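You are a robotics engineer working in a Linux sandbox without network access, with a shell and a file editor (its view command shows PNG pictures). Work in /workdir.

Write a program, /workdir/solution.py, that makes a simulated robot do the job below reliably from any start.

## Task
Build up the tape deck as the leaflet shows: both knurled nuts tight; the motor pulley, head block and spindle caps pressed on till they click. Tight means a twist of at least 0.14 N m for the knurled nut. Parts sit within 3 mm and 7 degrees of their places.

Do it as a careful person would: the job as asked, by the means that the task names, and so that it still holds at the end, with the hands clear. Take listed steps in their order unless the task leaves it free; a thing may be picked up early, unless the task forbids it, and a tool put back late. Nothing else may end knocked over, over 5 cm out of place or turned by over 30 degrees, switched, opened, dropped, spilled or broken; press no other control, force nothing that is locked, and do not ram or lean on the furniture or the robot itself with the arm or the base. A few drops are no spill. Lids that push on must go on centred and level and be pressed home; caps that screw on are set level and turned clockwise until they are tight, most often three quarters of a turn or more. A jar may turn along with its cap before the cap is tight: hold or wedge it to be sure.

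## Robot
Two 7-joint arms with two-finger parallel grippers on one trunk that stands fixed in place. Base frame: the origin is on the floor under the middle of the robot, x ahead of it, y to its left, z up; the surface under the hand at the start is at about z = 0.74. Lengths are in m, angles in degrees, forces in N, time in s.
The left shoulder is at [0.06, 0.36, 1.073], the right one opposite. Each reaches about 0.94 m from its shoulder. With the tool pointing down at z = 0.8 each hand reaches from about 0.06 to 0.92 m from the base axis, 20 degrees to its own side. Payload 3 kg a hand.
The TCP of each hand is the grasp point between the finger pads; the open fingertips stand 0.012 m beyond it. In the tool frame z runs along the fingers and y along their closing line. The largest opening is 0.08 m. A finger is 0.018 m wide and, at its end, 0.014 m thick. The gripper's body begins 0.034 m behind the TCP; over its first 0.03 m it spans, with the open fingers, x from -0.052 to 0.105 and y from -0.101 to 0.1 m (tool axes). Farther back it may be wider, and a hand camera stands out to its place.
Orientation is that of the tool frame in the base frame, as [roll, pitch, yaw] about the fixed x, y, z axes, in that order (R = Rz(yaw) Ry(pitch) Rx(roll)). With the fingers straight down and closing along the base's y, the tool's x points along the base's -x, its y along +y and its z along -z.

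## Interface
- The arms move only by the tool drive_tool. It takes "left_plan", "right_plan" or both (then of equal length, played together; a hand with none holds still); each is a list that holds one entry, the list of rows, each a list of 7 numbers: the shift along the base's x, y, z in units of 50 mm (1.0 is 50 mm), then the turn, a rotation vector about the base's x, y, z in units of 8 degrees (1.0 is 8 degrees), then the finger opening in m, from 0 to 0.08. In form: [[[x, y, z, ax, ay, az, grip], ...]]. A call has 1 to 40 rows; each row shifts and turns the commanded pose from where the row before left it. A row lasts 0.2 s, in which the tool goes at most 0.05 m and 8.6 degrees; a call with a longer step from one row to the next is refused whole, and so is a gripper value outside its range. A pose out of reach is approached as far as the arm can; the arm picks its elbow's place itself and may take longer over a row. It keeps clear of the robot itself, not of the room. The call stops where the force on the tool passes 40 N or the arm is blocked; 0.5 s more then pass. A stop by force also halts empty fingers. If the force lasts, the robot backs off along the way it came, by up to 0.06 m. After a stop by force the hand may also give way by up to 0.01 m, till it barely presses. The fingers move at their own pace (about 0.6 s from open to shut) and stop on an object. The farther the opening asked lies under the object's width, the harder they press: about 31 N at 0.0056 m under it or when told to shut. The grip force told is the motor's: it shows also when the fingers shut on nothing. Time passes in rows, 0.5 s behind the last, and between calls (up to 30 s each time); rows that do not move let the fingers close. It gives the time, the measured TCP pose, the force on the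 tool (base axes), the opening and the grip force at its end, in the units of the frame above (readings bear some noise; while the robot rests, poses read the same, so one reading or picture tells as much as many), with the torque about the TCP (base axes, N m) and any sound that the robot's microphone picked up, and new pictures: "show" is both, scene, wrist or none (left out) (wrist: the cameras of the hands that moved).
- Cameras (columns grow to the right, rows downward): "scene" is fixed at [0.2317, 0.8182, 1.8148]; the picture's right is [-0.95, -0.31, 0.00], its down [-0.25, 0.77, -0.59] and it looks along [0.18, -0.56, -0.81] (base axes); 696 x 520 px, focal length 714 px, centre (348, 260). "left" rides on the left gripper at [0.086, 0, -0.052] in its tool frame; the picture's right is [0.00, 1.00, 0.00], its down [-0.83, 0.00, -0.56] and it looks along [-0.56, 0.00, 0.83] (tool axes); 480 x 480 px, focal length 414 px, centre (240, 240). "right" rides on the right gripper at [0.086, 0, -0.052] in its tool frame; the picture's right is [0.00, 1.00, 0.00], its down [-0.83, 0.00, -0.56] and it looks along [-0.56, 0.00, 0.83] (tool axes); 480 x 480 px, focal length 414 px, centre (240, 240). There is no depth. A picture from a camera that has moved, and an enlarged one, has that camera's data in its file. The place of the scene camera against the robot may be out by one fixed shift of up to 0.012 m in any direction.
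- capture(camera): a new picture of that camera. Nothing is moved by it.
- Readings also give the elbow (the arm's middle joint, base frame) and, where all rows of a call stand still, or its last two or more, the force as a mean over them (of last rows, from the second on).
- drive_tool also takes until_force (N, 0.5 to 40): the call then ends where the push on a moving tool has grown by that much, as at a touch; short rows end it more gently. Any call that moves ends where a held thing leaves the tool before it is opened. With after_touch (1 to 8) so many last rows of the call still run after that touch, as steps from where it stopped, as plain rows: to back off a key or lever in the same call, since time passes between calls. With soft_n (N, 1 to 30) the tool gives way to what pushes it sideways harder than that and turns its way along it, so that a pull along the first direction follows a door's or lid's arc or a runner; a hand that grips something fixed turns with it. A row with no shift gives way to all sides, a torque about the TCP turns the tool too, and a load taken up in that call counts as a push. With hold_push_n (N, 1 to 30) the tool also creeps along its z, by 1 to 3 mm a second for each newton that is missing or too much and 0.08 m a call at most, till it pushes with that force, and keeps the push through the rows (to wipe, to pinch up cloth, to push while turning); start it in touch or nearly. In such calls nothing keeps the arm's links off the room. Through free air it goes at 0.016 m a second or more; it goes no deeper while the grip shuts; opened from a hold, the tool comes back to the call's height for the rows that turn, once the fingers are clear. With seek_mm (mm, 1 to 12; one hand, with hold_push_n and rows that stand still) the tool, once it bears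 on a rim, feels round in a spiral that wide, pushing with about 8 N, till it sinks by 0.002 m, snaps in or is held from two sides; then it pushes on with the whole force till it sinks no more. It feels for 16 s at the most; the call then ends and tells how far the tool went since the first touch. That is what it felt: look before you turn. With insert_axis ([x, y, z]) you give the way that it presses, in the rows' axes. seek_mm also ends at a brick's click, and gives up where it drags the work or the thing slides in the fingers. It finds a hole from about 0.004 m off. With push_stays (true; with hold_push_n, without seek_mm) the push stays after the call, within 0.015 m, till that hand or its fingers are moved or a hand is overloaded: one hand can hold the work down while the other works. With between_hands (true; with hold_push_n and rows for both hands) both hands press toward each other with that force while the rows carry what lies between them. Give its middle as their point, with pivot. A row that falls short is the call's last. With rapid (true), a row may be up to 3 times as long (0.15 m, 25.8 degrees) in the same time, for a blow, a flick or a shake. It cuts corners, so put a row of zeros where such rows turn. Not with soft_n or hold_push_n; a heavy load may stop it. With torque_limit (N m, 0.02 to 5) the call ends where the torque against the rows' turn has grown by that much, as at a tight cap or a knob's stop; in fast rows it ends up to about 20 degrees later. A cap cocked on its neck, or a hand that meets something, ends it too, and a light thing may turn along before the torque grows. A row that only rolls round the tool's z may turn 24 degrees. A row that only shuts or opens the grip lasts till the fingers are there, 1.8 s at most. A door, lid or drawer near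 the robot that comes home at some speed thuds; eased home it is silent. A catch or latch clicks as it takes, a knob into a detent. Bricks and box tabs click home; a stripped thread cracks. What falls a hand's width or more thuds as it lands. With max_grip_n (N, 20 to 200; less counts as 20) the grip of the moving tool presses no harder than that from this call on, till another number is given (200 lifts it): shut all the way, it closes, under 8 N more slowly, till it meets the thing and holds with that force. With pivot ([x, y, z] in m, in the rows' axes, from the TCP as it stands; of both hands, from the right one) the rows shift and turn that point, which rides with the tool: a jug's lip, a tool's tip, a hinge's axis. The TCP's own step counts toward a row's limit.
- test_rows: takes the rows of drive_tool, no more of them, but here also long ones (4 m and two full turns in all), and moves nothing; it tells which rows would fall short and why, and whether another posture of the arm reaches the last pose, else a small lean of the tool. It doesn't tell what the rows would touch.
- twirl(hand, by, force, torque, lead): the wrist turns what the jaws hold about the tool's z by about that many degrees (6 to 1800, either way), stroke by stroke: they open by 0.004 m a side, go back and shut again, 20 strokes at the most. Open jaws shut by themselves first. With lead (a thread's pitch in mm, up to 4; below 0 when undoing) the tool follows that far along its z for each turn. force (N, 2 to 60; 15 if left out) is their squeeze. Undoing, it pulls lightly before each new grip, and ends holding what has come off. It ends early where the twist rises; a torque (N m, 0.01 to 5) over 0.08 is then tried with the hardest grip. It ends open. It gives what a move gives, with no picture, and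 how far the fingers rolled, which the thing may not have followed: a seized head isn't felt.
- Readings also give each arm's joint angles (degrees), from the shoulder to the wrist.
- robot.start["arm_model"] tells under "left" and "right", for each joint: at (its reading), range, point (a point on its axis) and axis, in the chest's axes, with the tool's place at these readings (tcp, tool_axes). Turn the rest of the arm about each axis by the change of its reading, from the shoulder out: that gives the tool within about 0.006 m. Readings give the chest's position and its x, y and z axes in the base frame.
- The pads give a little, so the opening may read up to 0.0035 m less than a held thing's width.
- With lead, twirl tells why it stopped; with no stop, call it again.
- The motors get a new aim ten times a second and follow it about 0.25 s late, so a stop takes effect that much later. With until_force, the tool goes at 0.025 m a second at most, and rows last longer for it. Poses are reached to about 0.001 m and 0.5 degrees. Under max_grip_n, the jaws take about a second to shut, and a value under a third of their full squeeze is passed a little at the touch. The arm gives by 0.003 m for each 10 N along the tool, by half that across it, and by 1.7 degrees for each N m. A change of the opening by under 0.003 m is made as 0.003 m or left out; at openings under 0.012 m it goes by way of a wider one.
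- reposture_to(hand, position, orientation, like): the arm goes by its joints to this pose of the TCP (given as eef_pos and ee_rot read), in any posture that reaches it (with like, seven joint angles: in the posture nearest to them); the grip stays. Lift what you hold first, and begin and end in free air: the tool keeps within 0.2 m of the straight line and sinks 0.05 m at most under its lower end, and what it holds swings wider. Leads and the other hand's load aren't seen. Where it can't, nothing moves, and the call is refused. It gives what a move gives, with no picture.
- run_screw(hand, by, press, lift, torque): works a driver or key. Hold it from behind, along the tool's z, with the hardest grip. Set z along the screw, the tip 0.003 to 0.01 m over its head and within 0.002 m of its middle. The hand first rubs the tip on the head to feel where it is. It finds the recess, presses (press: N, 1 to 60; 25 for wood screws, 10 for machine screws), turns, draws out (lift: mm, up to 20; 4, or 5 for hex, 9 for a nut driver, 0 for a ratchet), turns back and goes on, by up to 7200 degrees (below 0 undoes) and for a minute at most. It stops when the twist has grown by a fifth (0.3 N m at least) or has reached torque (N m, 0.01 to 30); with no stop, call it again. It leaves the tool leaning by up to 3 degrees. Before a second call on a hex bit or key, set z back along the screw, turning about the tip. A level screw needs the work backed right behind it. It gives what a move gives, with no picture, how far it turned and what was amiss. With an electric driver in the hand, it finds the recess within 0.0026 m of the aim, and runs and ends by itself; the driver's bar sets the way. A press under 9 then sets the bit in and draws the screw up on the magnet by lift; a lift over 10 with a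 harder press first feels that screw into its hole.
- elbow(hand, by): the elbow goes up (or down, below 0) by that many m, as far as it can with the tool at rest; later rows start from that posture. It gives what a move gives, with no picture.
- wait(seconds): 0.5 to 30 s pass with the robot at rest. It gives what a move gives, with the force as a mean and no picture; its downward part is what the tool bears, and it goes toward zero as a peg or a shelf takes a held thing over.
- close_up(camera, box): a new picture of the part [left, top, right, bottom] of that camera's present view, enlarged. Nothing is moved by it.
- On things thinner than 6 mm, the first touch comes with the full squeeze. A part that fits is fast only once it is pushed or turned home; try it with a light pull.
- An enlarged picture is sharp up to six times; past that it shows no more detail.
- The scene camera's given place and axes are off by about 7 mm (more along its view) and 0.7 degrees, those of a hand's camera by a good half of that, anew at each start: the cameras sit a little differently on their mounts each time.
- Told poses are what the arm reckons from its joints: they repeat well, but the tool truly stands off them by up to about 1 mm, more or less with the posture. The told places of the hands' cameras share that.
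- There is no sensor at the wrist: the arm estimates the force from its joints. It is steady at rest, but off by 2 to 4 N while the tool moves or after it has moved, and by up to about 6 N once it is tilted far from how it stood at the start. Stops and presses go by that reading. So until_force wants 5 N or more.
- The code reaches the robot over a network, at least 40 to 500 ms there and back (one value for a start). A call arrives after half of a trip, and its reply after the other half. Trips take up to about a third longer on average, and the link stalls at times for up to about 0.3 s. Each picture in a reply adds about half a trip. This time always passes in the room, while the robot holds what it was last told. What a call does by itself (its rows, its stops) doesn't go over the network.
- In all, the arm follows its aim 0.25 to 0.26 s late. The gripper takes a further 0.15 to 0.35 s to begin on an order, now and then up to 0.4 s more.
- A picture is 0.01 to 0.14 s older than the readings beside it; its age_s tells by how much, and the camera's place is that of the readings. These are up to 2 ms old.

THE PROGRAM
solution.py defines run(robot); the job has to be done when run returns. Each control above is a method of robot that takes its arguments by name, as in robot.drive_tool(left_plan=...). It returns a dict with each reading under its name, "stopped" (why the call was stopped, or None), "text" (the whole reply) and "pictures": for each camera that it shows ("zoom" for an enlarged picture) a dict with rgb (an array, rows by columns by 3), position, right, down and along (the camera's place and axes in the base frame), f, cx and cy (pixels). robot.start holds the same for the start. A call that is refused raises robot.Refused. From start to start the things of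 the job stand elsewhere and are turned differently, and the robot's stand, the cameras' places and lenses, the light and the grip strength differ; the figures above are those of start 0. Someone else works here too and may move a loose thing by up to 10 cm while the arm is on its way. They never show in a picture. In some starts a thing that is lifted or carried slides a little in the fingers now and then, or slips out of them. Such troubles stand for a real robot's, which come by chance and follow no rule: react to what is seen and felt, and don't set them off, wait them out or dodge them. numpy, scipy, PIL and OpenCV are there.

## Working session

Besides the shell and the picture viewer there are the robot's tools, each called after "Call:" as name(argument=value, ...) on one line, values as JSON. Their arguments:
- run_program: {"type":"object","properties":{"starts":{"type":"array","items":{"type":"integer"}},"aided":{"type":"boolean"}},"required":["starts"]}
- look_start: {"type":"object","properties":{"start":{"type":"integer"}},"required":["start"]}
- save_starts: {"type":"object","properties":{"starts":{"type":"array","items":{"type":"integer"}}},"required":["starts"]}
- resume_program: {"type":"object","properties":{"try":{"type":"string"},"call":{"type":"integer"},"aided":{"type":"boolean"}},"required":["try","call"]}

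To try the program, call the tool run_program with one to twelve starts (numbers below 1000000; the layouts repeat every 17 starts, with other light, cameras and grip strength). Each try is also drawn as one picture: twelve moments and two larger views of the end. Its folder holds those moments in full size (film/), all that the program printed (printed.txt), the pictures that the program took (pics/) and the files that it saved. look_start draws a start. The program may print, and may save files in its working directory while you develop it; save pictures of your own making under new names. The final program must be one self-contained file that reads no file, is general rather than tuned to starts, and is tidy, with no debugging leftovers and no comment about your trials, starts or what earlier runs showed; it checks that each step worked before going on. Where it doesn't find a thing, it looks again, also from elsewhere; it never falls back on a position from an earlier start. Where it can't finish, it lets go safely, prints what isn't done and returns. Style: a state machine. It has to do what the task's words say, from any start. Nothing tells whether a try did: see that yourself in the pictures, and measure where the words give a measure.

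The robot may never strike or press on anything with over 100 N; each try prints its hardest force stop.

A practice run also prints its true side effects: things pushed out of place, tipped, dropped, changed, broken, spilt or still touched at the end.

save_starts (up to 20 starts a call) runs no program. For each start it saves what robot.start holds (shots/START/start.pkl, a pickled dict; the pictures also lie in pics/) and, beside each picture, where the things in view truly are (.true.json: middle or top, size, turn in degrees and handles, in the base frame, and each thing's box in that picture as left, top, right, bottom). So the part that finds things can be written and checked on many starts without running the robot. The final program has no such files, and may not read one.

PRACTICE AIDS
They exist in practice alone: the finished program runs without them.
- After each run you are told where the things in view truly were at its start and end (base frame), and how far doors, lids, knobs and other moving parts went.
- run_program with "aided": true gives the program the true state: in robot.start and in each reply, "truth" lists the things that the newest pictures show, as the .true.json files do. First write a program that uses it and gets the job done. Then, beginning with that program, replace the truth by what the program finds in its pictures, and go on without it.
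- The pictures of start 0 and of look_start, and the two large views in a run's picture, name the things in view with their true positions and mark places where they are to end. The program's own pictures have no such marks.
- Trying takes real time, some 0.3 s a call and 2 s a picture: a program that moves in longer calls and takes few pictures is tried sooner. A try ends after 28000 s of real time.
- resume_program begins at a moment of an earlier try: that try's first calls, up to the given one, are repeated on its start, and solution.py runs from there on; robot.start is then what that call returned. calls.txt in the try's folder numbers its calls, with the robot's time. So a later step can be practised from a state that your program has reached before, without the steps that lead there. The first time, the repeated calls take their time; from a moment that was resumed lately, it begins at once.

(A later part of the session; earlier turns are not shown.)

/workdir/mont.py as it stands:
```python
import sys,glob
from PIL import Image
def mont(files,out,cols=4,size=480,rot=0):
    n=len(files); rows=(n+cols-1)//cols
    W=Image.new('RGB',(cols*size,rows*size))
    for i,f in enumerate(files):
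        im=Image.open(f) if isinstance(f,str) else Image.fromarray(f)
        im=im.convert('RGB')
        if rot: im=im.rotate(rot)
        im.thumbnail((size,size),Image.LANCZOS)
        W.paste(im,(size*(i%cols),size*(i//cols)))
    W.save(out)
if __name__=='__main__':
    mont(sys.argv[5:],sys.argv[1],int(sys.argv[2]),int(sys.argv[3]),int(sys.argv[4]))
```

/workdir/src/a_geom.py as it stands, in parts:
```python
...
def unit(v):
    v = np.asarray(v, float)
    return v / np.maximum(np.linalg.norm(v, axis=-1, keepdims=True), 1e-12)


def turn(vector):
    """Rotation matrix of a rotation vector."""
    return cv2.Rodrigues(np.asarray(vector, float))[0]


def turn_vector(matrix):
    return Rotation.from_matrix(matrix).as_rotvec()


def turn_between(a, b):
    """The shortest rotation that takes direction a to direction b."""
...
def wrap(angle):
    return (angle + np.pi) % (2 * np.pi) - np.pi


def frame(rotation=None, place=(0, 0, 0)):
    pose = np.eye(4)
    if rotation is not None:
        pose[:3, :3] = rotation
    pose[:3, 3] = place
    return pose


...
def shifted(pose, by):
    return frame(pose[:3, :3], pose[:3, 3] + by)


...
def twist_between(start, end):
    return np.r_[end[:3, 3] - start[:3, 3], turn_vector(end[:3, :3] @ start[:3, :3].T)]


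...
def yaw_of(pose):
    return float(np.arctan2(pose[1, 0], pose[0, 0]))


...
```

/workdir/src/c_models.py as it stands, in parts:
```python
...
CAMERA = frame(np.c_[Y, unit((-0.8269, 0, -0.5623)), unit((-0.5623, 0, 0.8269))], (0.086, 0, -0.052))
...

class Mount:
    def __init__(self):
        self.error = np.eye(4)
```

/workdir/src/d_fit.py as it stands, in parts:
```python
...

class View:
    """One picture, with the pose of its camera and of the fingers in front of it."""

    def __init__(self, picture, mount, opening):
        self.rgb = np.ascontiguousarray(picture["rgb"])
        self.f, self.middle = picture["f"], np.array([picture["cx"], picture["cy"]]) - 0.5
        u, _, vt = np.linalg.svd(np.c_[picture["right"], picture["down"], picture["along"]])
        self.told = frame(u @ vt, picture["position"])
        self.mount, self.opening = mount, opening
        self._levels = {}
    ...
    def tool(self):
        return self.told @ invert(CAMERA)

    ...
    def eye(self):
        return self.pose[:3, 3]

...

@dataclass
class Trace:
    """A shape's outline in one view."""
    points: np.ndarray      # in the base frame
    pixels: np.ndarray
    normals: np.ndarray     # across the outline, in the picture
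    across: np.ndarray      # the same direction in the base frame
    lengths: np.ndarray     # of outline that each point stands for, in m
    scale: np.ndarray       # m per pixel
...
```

View /workdir/v/a.png

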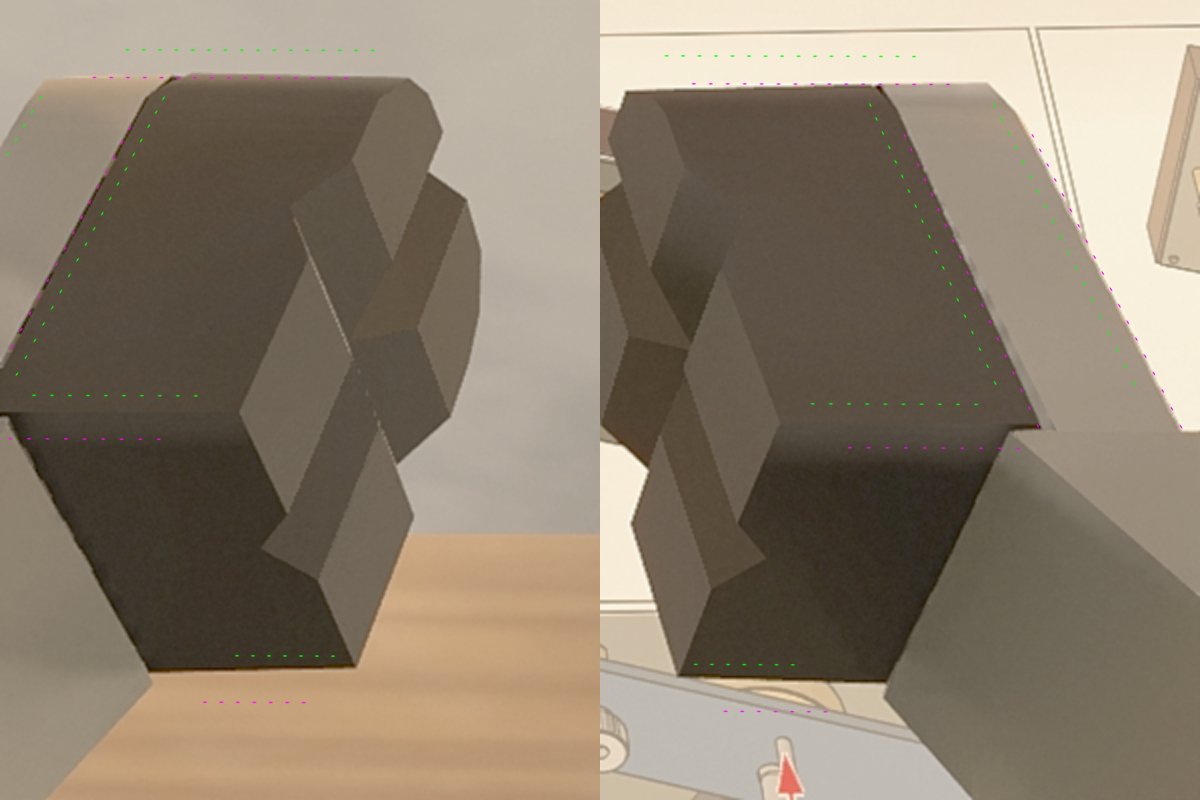

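```bash
cd /workdir; python3 - <<'E'
s=open('src/c_models.py').read()
s=s[:s.index('class Mount:')]
open('src/c_models.py','w').write(s)
s=open('src/d_fit.py').read()
s=s.replace('''class View:
    """One picture''','''@dataclass
class Mount:
    """How a hand's camera truly sits, against where it is told to sit."""
    error: np.ndarray = field(default_factory=frame)


class View:
    """One picture''')
open('src/d_fit.py','w').write(s)
E
cat > src/g_arm.py <<'E'
# ---------------------------------------------------------------- the arms

DOWN = np.diag([-1.0, 1.0, -1.0])
OPEN = 0.08


class Setback(Exception):
    """A step did not work out as planned."""


class PartLost(Setback):
    """The part is no longer in the fingers."""


def tool_rotation(yaw, lean=0.0):
    """Fingers down, turned by yaw; a positive lean lifts the camera."""
    return turn(yaw * Z) @ turn(lean * Y) @ DOWN


def split_rotation(rotation):
    """A tool rotation as a level rotation vector that tips it, and its yaw before that."""
    tip = turn_between(-Z, rotation[:, 2])
    return turn_vector(tip), yaw_of(tip.T @ rotation @ DOWN)


def leg(start, end, pace, extra_turns=0):
    """Poses, one a row, on the straight way from start to end, easing in and out."""
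    (tip0, yaw0), (tip1, yaw1) = split_rotation(start[:3, :3]), split_rotation(end[:3, :3])
    swing = wrap(yaw1 - yaw0) + 2 * np.pi * extra_turns
    shift = end[:3, 3] - start[:3, 3]
    angle = np.hypot(swing, np.linalg.norm(tip1 - tip0))
    count = max(1, int(np.ceil(max(np.linalg.norm(shift) / pace, angle / (7 * DEG)) - 1e-6)))
    steps = np.ones(count) if count < 3 else np.r_[0.5, np.ones(count - 1), 0.5]
    return [frame(turn(tip0 + s * (tip1 - tip0)) @ tool_rotation(yaw0 + s * swing),
                  start[:3, 3] + s * shift) for s in np.cumsum(steps) / steps.sum()]


class Kinematics:
    """An arm's joints, from the model that the robot gives."""

    def __init__(self, model, chest):
        self.zero = np.radians(model["at"])
        self.low, self.high = np.radians(model["range"]).T
        self.axes, self.points = unit(model["axis"]), np.array(model["point"]) + chest
        self.skews = np.array([np.cross(np.eye(3), axis) for axis in self.axes])
        self.tool = frame(Rotation.from_matrix(np.array(model["tool_axes"]).T).as_matrix(),
                          np.array(model["tcp"]) + chest)
        self.shoulder = self.points[0]

    def forward(self, angles):
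        """The tool's pose, and the axis and a point of every joint."""
        change = (angles - self.zero)[:, None, None]
        turns = np.eye(3) + np.sin(change) * self.skews + (1 - np.cos(change)) * self.skews @ self.skews
        rotation, place = np.eye(3), np.zeros(3)
        axes, points = np.zeros((7, 3)), np.zeros((7, 3))
        for i in range(7):
            axes[i], points[i] = rotation @ self.axes[i], rotation @ self.points[i] + place
            rotation = rotation @ turns[i]
            place = points[i] - rotation @ self.points[i]
        return frame(rotation, place) @ self.tool, axes, points

    def solve(self, goal, angles, rounds=25):
        """Joint angles near the given ones for this pose, well within their ranges, or None."""
        margin = np.array([10, 8, 10, 16, 12, 14, 10]) * DEG
        for attempt in range(rounds):
            pose, axes, points = self.forward(angles)
            miss = np.r_[goal[:3, 3] - pose[:3, 3],
                         0.2 * cv2.Rodrigues(goal[:3, :3] @ pose[:3, :3].T)[0].ravel()]
            if attempt and np.linalg.norm(miss) < 1.5 * MM:
                within = (angles > self.low + margin) & (angles < self.high - margin)
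                return angles if within.all() else None
            jacobian = np.r_[np.cross(axes, pose[:3, 3] - points).T, 0.2 * axes.T]
            inverse = jacobian.T @ np.linalg.inv(jacobian @ jacobian.T + 2e-4 * np.eye(6))
            rest = np.zeros(7)
            rest[2] = -0.2 * angles[2] * (attempt < rounds // 3)
            step = inverse @ (miss - jacobian @ rest) + rest
            angles = angles + step * min(1, 0.5 / max(np.abs(step).max(), 1e-9))
        return None

    def posture(self, goal):
        """Joint angles for this pose with the elbow up, or None."""
        offset, home = goal[:3, 3] - self.shoulder, self.tool[:3, 3] - self.shoulder
        if np.linalg.norm(offset - 0.1 * goal[:3, 2]) > 0.86:
            return None
        swing = wrap(np.arctan2(offset[1], offset[0]) - np.arctan2(home[1], home[0]))
        roll = split_rotation(goal[:3, :3])[1] - split_rotation(self.tool[:3, :3])[1] - swing
        middle = (self.low[6] + self.high[6]) / 2
        angles = self.zero.copy()
        angles[0] += swing * self.axes[0, 2]
        angles[6] = middle + wrap(angles[6] + roll * self.axes[6, 2] - middle)
        return self.solve(goal, angles)

    def follow(self, poses, angles):
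        """Joint angles along these poses, or None where the arm would fall short."""
        trail = []
        for pose in poses:
            angles = self.solve(pose, angles, rounds=9)
            if angles is None:
                return None
            trail.append(angles)
        return trail


class Arm:
    """One arm with its hand camera. aim is the pose that it was last told to hold."""

    def __init__(self, robot, hand):
        self.robot, self.hand, self.reply = robot, hand, robot.start
        self.joints = Kinematics(robot.start["arm_model"][hand], np.array(robot.start["chest position"]))
        self.side = 1 if hand == "left" else -1
        self.mount = Mount()
        self.grip = OPEN
        self.aim = self.measured

    def read(self, name):
        return self.reply[f"{self.hand}_{name}"]

    @property
    def measured(self):
        return frame(Rotation.from_euler("xyz", self.read("ee_rot"), degrees=True).as_matrix(),
                     self.read("eef_pos"))

    @property
    def angles(self):
        return np.radians(self.read("joint angles"))

    @property
    def opening(self):
        return self.read("grip_width")

    def drive(self, poses, **options):
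        """Plays one row for each pose. Tells why the robot stopped early, if it did."""
        for first in range(0, len(poses), 40):
            rows = []
            for pose in poses[first:first + 40]:
                twist = twist_between(self.aim, pose)
                rows.append([*map(float, np.r_[twist[:3] / 0.05, twist[3:] / (8 * DEG)]), float(self.grip)])
                self.aim = pose
            self.reply = self.robot.drive_tool(**{f"{self.hand}_plan": [rows]}, **options)
            if self.reply["stopped"]:
                self.aim = self.measured
                return self.reply["stopped"]
        return None

    def view(self, picture):
        return View(picture, self.mount, self.opening)

    def capture(self):
        return self.view(self.robot.capture(camera=self.hand)["pictures"][self.hand])

    def close_up(self, box):
        return self.robot.close_up(camera=self.hand, box=[int(v) for v in box])["pictures"]["zoom"]

    def capture_fine(self):
        """The whole view at twice the sharpness, put together from four enlarged pictures."""
        whole = self.robot.capture(camera=self.hand)["pictures"][self.hand]
        size = whole["rgb"].shape[0]
        half, rgb = size // 2, np.zeros((2 * size, 2 * size, 3), np.uint8)
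        for left, top in ((0, 0), (half, 0), (0, half), (half, half)):
            tile = self.close_up((left, top, left + half, top + half))["rgb"]
            tile = cv2.resize(tile, (size, size))
            rgb[2 * top:2 * top + size, 2 * left:2 * left + size] = match_tones(
                tile, whole["rgb"][top:top + half, left:left + half])
        return self.view({**whole, "rgb": rgb, **{key: 2 * whole[key] for key in ("f", "cx", "cy")}})


def match_tones(tile, reference):
    """The tile with the exposure of the reference picture."""
    ours, theirs = (cv2.resize(image, (60, 60), interpolation=cv2.INTER_AREA).astype(float)
                    for image in (tile, reference))
    usable = (np.maximum(ours, theirs) < 235) & (ours > 20)
    gain = np.median(theirs[usable] / ours[usable]) if usable.sum() > 50 else 1.0
    return np.clip(tile * gain, 0, 255).astype(np.uint8)


E
cat > solution.py <<'E'
import sys; sys.path.insert(0,'/workdir')
from dev import *
def run(robot):
    A={h:Arm(robot,h) for h in HANDS}; D=[]; truth={}
    def note(r):
        for t in r.get('truth',[]): truth[(t['name'],tuple(t['centre']))]=t
    note(robot.start)
    def go(a,goal):
        for k in (0,1,-1):
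            L=leg(a.aim,goal,0.045,k); tr=a.joints.follow(L,a.angles)
            if tr: break
        else: print('NO PATH',a.hand,goal[:3,3]); return False
        s=a.drive(L)
        if s: print(s)
        a.pred=tr[-1]
        return True
    def snap(a,tag):
        v=a.capture_fine(); note(robot.capture(camera=a.hand)) if tag=='survey' else 0
        D.append(dict(tag=tag,hand=a.hand,rgb=v.rgb,told=v.told,f=v.f,middle=v.middle,opening=v.opening,aim=a.aim,measured=a.measured,q=a.angles,pred=a.pred))
    def cam(p,yaw,lean):
        R=tool_rotation(yaw,lean); return frame(R,np.array(p)-R@CAMERA[:3,3])
    park=lambda a:go(a,frame(DOWN,(0.32,a.side*0.52,1.12)))
    for a in A.values(): go(a,shifted(a.aim,(-0.05,0,1.1-a.aim[2,3])))
    park(A['left'])
    deck=[t for t in truth.values() if t['name']=='tape deck'][0]; C=np.array(deck['centre'])
    for h,ys in (('right',(-0.33,-0.10)),('left',(0.38,0.14))):
        a=A[h]
        for x,y,lean in ((0.40,ys[0],34.2),(0.56,ys[0],17),(0.56,ys[1],17),(0.40,ys[1],34.2)):
            if go(a,cam((x,y,1.17),0,lean*DEG)): snap(a,'survey')
        off=C-a.joints.shoulder; az=np.arctan2(off[1],off[0])
        for yaw,lean in ((-65,0),(0,-12),(65,0)):
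            R=tool_rotation(az+yaw*DEG,lean*DEG)
            if go(a,cam(C-0.36*R@CAMERA[:3,2],az+yaw*DEG,lean*DEG)): snap(a,'calib')
        go(a,frame(DOWN,a.aim[:3,3]*[1,1,0]+[-0.03,0,1.1]))
        park(a)
    pickle.dump(dict(views=D,truth=list(truth.values())),open('survey.pkl','wb'))
E
```

```text
(no output)
```

Call:
run_program(starts=[17,18,19], aided=true)

```text
start 17: the program ran to its end; ended at 58 s after 93 calls; force stops 0; side effects: none; picture: runs/010_start17/film.png
truly, at the start (base frame, m): tape deck middle [0.485, 0.085, 0.785], turned 157.0 degrees; brass flywheel middle [0.335, -0.131, 0.773], turned -35.0 degrees; idler wheel middle [0.345, -0.248, 0.76], turned 84.0 degrees; reel table middle [0.44, -0.15, 0.763], turned -164.0 degrees; guide roller middle [0.625, -0.235, 0.759], turned 6.0 degrees; reel table middle [0.582, -0.148, 0.763], turned -113.0 degrees; guide roller middle [0.41, -0.092, 0.759], turned -70.0 degrees; head plate middle [0.485, 0.369, 0.775], turned -2.0 degrees; pinch roller middle [0.624, 0.249, 0.759], turned -43.0 degrees; motor pulley middle [0.596, -0.089, 0.758], turned -36.0 degrees; spindle cap middle [0.408, -0.293, 0.747], turned 2.0 degrees; spindle cap middle [0.511, -0.173, 0.758], turned -157.0 degrees; head block middle [0.491, 0.321, 0.76], turned 172.0 degrees; knurled nut middle [0.553, 0.25, 0.757], turned 72.0 degrees; knurled nut middle [0.468, 0.418, 0.757], turned 3.0 degrees; deck parts board middle [0.484, 0.334, 0.751], turned -92.0 degrees
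truly, at the end (base frame, m): tape deck middle [0.485, 0.085, 0.785], turned 157.0 degrees; brass flywheel middle [0.335, -0.131, 0.773], turned -35.0 degrees; idler wheel middle [0.345, -0.248, 0.76], turned 84.0 degrees; reel table middle [0.44, -0.15, 0.763], turned -164.0 degrees; guide roller middle [0.625, -0.235, 0.759], turned 6.0 degrees; reel table middle [0.582, -0.148, 0.763], turned -113.0 degrees; guide roller middle [0.41, -0.092, 0.759], turned -70.0 degrees; head plate middle [0.485, 0.369, 0.775], turned -2.0 degrees; pinch roller middle [0.624, 0.249, 0.759], turned -43.0 degrees; motor pulley middle [0.596, -0.089, 0.758], turned -36.0 degrees; spindle cap middle [0.408, -0.293, 0.747], turned 2.0 degrees; spindle cap middle [0.511, -0.173, 0.758], turned -157.0 degrees; head block middle [0.491, 0.321, 0.76], turned 172.0 degrees; knurled nut middle [0.553, 0.25, 0.757], turned 72.0 degrees; knurled nut middle [0.468, 0.418, 0.757], turned 3.0 degrees; deck parts board middle [0.484, 0.334, 0.751], turned -92.0 degrees
NO PATH left [0.35 0.17 1.  ]

start 18: the program ran to its end; ended at 58 s after 93 calls; force stops 0; side effects: none; picture: runs/010_start18/film.png
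truly, at the start (base frame, m): tape deck middle [0.48, 0.136, 0.785], turned 176.0 degrees; brass flywheel middle [0.351, -0.039, 0.773], turned 63.0 degrees; idler wheel middle [0.373, -0.133, 0.76], turned -140.0 degrees; reel table middle [0.475, -0.061, 0.763], turned -89.0 degrees; guide roller middle [0.63, -0.151, 0.759], turned 71.0 degrees; reel table middle [0.611, -0.034, 0.763], turned -172.0 degrees; guide roller middle [0.653, -0.205, 0.747], turned -171.0 degrees; head plate middle [0.49, 0.415, 0.775], turned 0.0 degrees; pinch roller middle [0.626, 0.347, 0.759], turned 70.0 degrees; motor pulley middle [0.457, -0.117, 0.758], turned 96.0 degrees; spindle cap middle [0.491, -0.134, 0.758], turned -94.0 degrees; spindle cap middle [0.538, -0.137, 0.758], turned -117.0 degrees; head block middle [0.643, 0.287, 0.758], turned -96.0 degrees; knurled nut middle [0.37, 0.321, 0.757], turned 75.0 degrees; knurled nut middle [0.322, 0.387, 0.749], turned -94.0 degrees; deck parts board middle [0.49, 0.38, 0.751], turned -90.0 degrees
truly, at the end (base frame, m): tape deck middle [0.48, 0.136, 0.785], turned 176.0 degrees; brass flywheel middle [0.351, -0.039, 0.773], turned 63.0 degrees; idler wheel middle [0.373, -0.133, 0.76], turned -140.0 degrees; reel table middle [0.475, -0.061, 0.763], turned -89.0 degrees; guide roller middle [0.63, -0.151, 0.759], turned 71.0 degrees; reel table middle [0.611, -0.034, 0.763], turned -172.0 degrees; guide roller middle [0.653, -0.205, 0.747], turned -171.0 degrees; head plate middle [0.49, 0.415, 0.775], turned 0.0 degrees; pinch roller middle [0.626, 0.347, 0.759], turned 70.0 degrees; motor pulley middle [0.457, -0.117, 0.758], turned 96.0 degrees; spindle cap middle [0.491, -0.134, 0.758], turned -94.0 degrees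; spindle cap middle [0.538, -0.137, 0.758], turned -117.0 degrees; head block middle [0.643, 0.287, 0.758], turned -96.0 degrees; knurled nut middle [0.37, 0.321, 0.757], turned 75.0 degrees; knurled nut middle [0.322, 0.387, 0.749], turned -94.0 degrees; deck parts board middle [0.49, 0.38, 0.751], turned -90.0 degrees
NO PATH left [0.33 0.21 1.  ]

start 19: the program ran to its end; ended at 79 s after 93 calls; force stops 0; side effects: none; picture: runs/010_start19/film.png
truly, at the start (base frame, m): tape deck middle [0.563, 0.129, 0.785], turned 94.0 degrees; brass flywheel middle [0.489, -0.057, 0.773], turned -29.0 degrees; idler wheel middle [0.519, -0.129, 0.76], turned 98.0 degrees; reel table middle [0.62, -0.078, 0.763], turned -90.0 degrees; guide roller middle [0.617, -0.183, 0.759], turned -157.0 degrees; reel table middle [0.714, -0.114, 0.763], turned 4.0 degrees; guide roller middle [0.727, -0.201, 0.759], turned -4.0 degrees; head plate middle [0.64, 0.415, 0.775], turned 0.0 degrees; pinch roller middle [0.516, 0.357, 0.759], turned -48.0 degrees; motor pulley middle [0.75, -0.054, 0.758], turned 14.0 degrees; spindle cap middle [0.653, -0.193, 0.758], turned -135.0 degrees; spindle cap middle [0.544, -0.203, 0.758], turned 39.0 degrees; head block middle [0.693, 0.302, 0.76], turned 78.0 degrees; knurled nut middle [0.828, 0.424, 0.747], turned -146.0 degrees; knurled nut middle [0.456, 0.309, 0.747], turned -152.0 degrees; wheel board middle [0.64, -0.12, 0.748], turned -90.0 degrees
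truly, at the end (base frame, m): tape deck middle [0.563, 0.129, 0.785], turned 94.0 degrees; brass flywheel middle [0.489, -0.057, 0.773], turned -29.0 degrees; idler wheel middle [0.519, -0.129, 0.76], turned 98.0 degrees; reel table middle [0.62, -0.078, 0.763], turned -90.0 degrees; guide roller middle [0.617, -0.183, 0.759], turned -157.0 degrees; reel table middle [0.714, -0.114, 0.763], turned 4.0 degrees; guide roller middle [0.727, -0.201, 0.759], turned -4.0 degrees; head plate middle [0.64, 0.415, 0.775], turned 0.0 degrees; pinch roller middle [0.516, 0.357, 0.759], turned -48.0 degrees; motor pulley middle [0.75, -0.054, 0.758], turned 14.0 degrees; spindle cap middle [0.653, -0.193, 0.758], turned -135.0 degrees; spindle cap middle [0.544, -0.203, 0.758], turned 39.0 degrees; head block middle [0.693, 0.302, 0.76], turned 78.0 degrees; knurled nut middle [0.828, 0.424, 0.747], turned -146.0 degrees; knurled nut middle [0.456, 0.309, 0.747], turned -152.0 degrees
NO PATH left [0.41 0.2  1.  ]
```

```bash
cd /workdir; ls -l --time-style=full-iso runs/*/survey.pkl runs/01*/solution.py
```

```text
-rw-r--r-- 1 agent agent     1795 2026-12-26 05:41:21.381098075 +0000 runs/010_start17/solution.py
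-rw-r--r-- 1 agent agent 35955964 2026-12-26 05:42:30.254132799 +0000 runs/010_start17/survey.pkl
-rw-r--r-- 1 agent agent     1795 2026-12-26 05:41:21.205242673 +0000 runs/010_start18/solution.py
-rw-r--r-- 1 agent agent 35955964 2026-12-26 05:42:30.970132833 +0000 runs/010_start18/survey.pkl
-rw-r--r-- 1 agent agent     1795 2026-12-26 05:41:21.044434354 +0000 runs/010_start19/solution.py
-rw-r--r-- 1 agent agent 35955820 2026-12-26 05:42:38.522133194 +0000 runs/010_start19/survey.pkl
```

```bash
cd /workdir; df -h . | tail -1; du -sh runs; cat >> dev.py <<'E'
def load_survey(path):
    d=pickle.load(open(path,'rb')); M={h:Mount() for h in HANDS}; out=[]
    for e in d['views']:
        T=e['told']; v=View(dict(rgb=e['rgb'],f=e['f'],cx=e['middle'][0]+.5,cy=e['middle'][1]+.5,right=T[:3,0],down=T[:3,1],along=T[:3,2],position=T[:3,3]),M[e['hand']],e['opening'])
        v.tag,v.hand,v.e=e['tag'],e['hand'],e; out.append(v)
    return out,d['truth'],M
E
python3 -c "
from dev import *
V,T,M=load_survey('runs/010_start19/survey.pkl')
k=[1e3]*3+[57.3]*3
for v in V: print(v.hand[0],twist_between(v.e['aim'],v.tool)*k,(twist_between(v.e['measured'],v.tool)*k)[:3],np.round(np.degrees(v.e['q'])),np.round(np.degrees(v.e['pred']-v.e['q'])))
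mont([v.rgb[::-1,::-1] for v in [V[i] for i in (8,9,2,1,7,10,3,0)]],'v/a.png',4,480)
"
```

```text
/dev/vda        252G  1.8G   80G   3% /
348M	runs
r [-1.38  0.24  1.22  0.29  0.11 -0.02] [-1.08  0.64  1.07] [ 11.  -7.  -7. 123.   2.  98.   3.] [-1.  0.  1. -0. -0. -0.  0.]
r [-1.09  0.99  0.54 -0.02  0.22  0.11] [-1.25  0.69  1.07] [ 9. 14. -7. 95.  2. 89.  2.] [-3. -0.  3.  0. -1. -0.  0.]
r [-1.67  0.44  0.76 -0.07  0.21  0.12] [-0.83  0.24  0.58] [21. 24.  2. 80.  6. 92. 22.] [-1. -0.  1.  0. -0. -0.  0.]
r [-0.74  0.34  0.47  0.26 -0.1  -0.09] [-0.84  0.14  0.73] [ 23.   4.   5. 112.  15.  96.  25.] [ 2.  0. -2. -0. -0.  0.  0.]
r [-0.73  0.2   0.24  0.13  0.28 -0.  ] [-1.17  0.26  0.64] [43. 22. 12. 95. -5. 64. 77.] [ 7. -1. -9.  0.  3. -1. -2.]
r [-0.25 -0.46  0.14 -0.   -0.12 -0.02] [-0.84 -0.55  0.76] [ 30.  -2.  14. 136.   0.  34.  -0.] [ 10.  -0. -10.  -0.  -0.   0.   0.]
r [0.48 0.09 0.47 0.16 0.06 0.08] [-0.34  0.23  0.56] [ 26.  22.  10.  95.  -4.  63. -72.] [ 5. -0. -6.  0.  2. -0. -1.]
l [-1.61  0.66  0.2   0.03  0.13 -0.13] [-0.81 -0.24  0.76] [  4.  -7.  -6. 123.  -2.  98.  -2.] [-6. -0.  6.  0.  1. -0. -0.]
l [-1.6  -0.6   0.51 -0.14  0.08 -0.1 ] [-0.86 -0.7   0.44] [ 3. 13. -6. 95.  1. 89. -3.] [-2.  0.  3. -0. -1. -0.  1.]
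l [-1.34 -0.39  0.27  0.01  0.03  0.  ] [-0.7  -0.59  0.49] [16. 20.  4. 85.  4. 90. 19.] [ 0.  0. -0. -0.  0.  0. -0.]
l [-0.83 -0.05  0.55 -0.04  0.21 -0.26] [-0.73 -0.35  0.4 ] [ 17.   1.   6. 114.  13.  96.  21.] [ 3. -0. -3.  0.  0. -0.  0.]
l [-0.31 -0.31  0.83 -0.09  0.22  0.15] [-0.79 -0.17  0.03] [ 12.  -3.   0. 128.   0.  55. -77.] [ 3. -0. -3.  0. -1. -0.  0.]
l [-0.   -1.48  0.28  0.05  0.15 -0.12] [-0.56 -0.74 -0.13] [ 19.  -3.  17. 128.   1.  55.  76.] [ 10.  -0. -10.   0.  -1.  -0.   0.]
```

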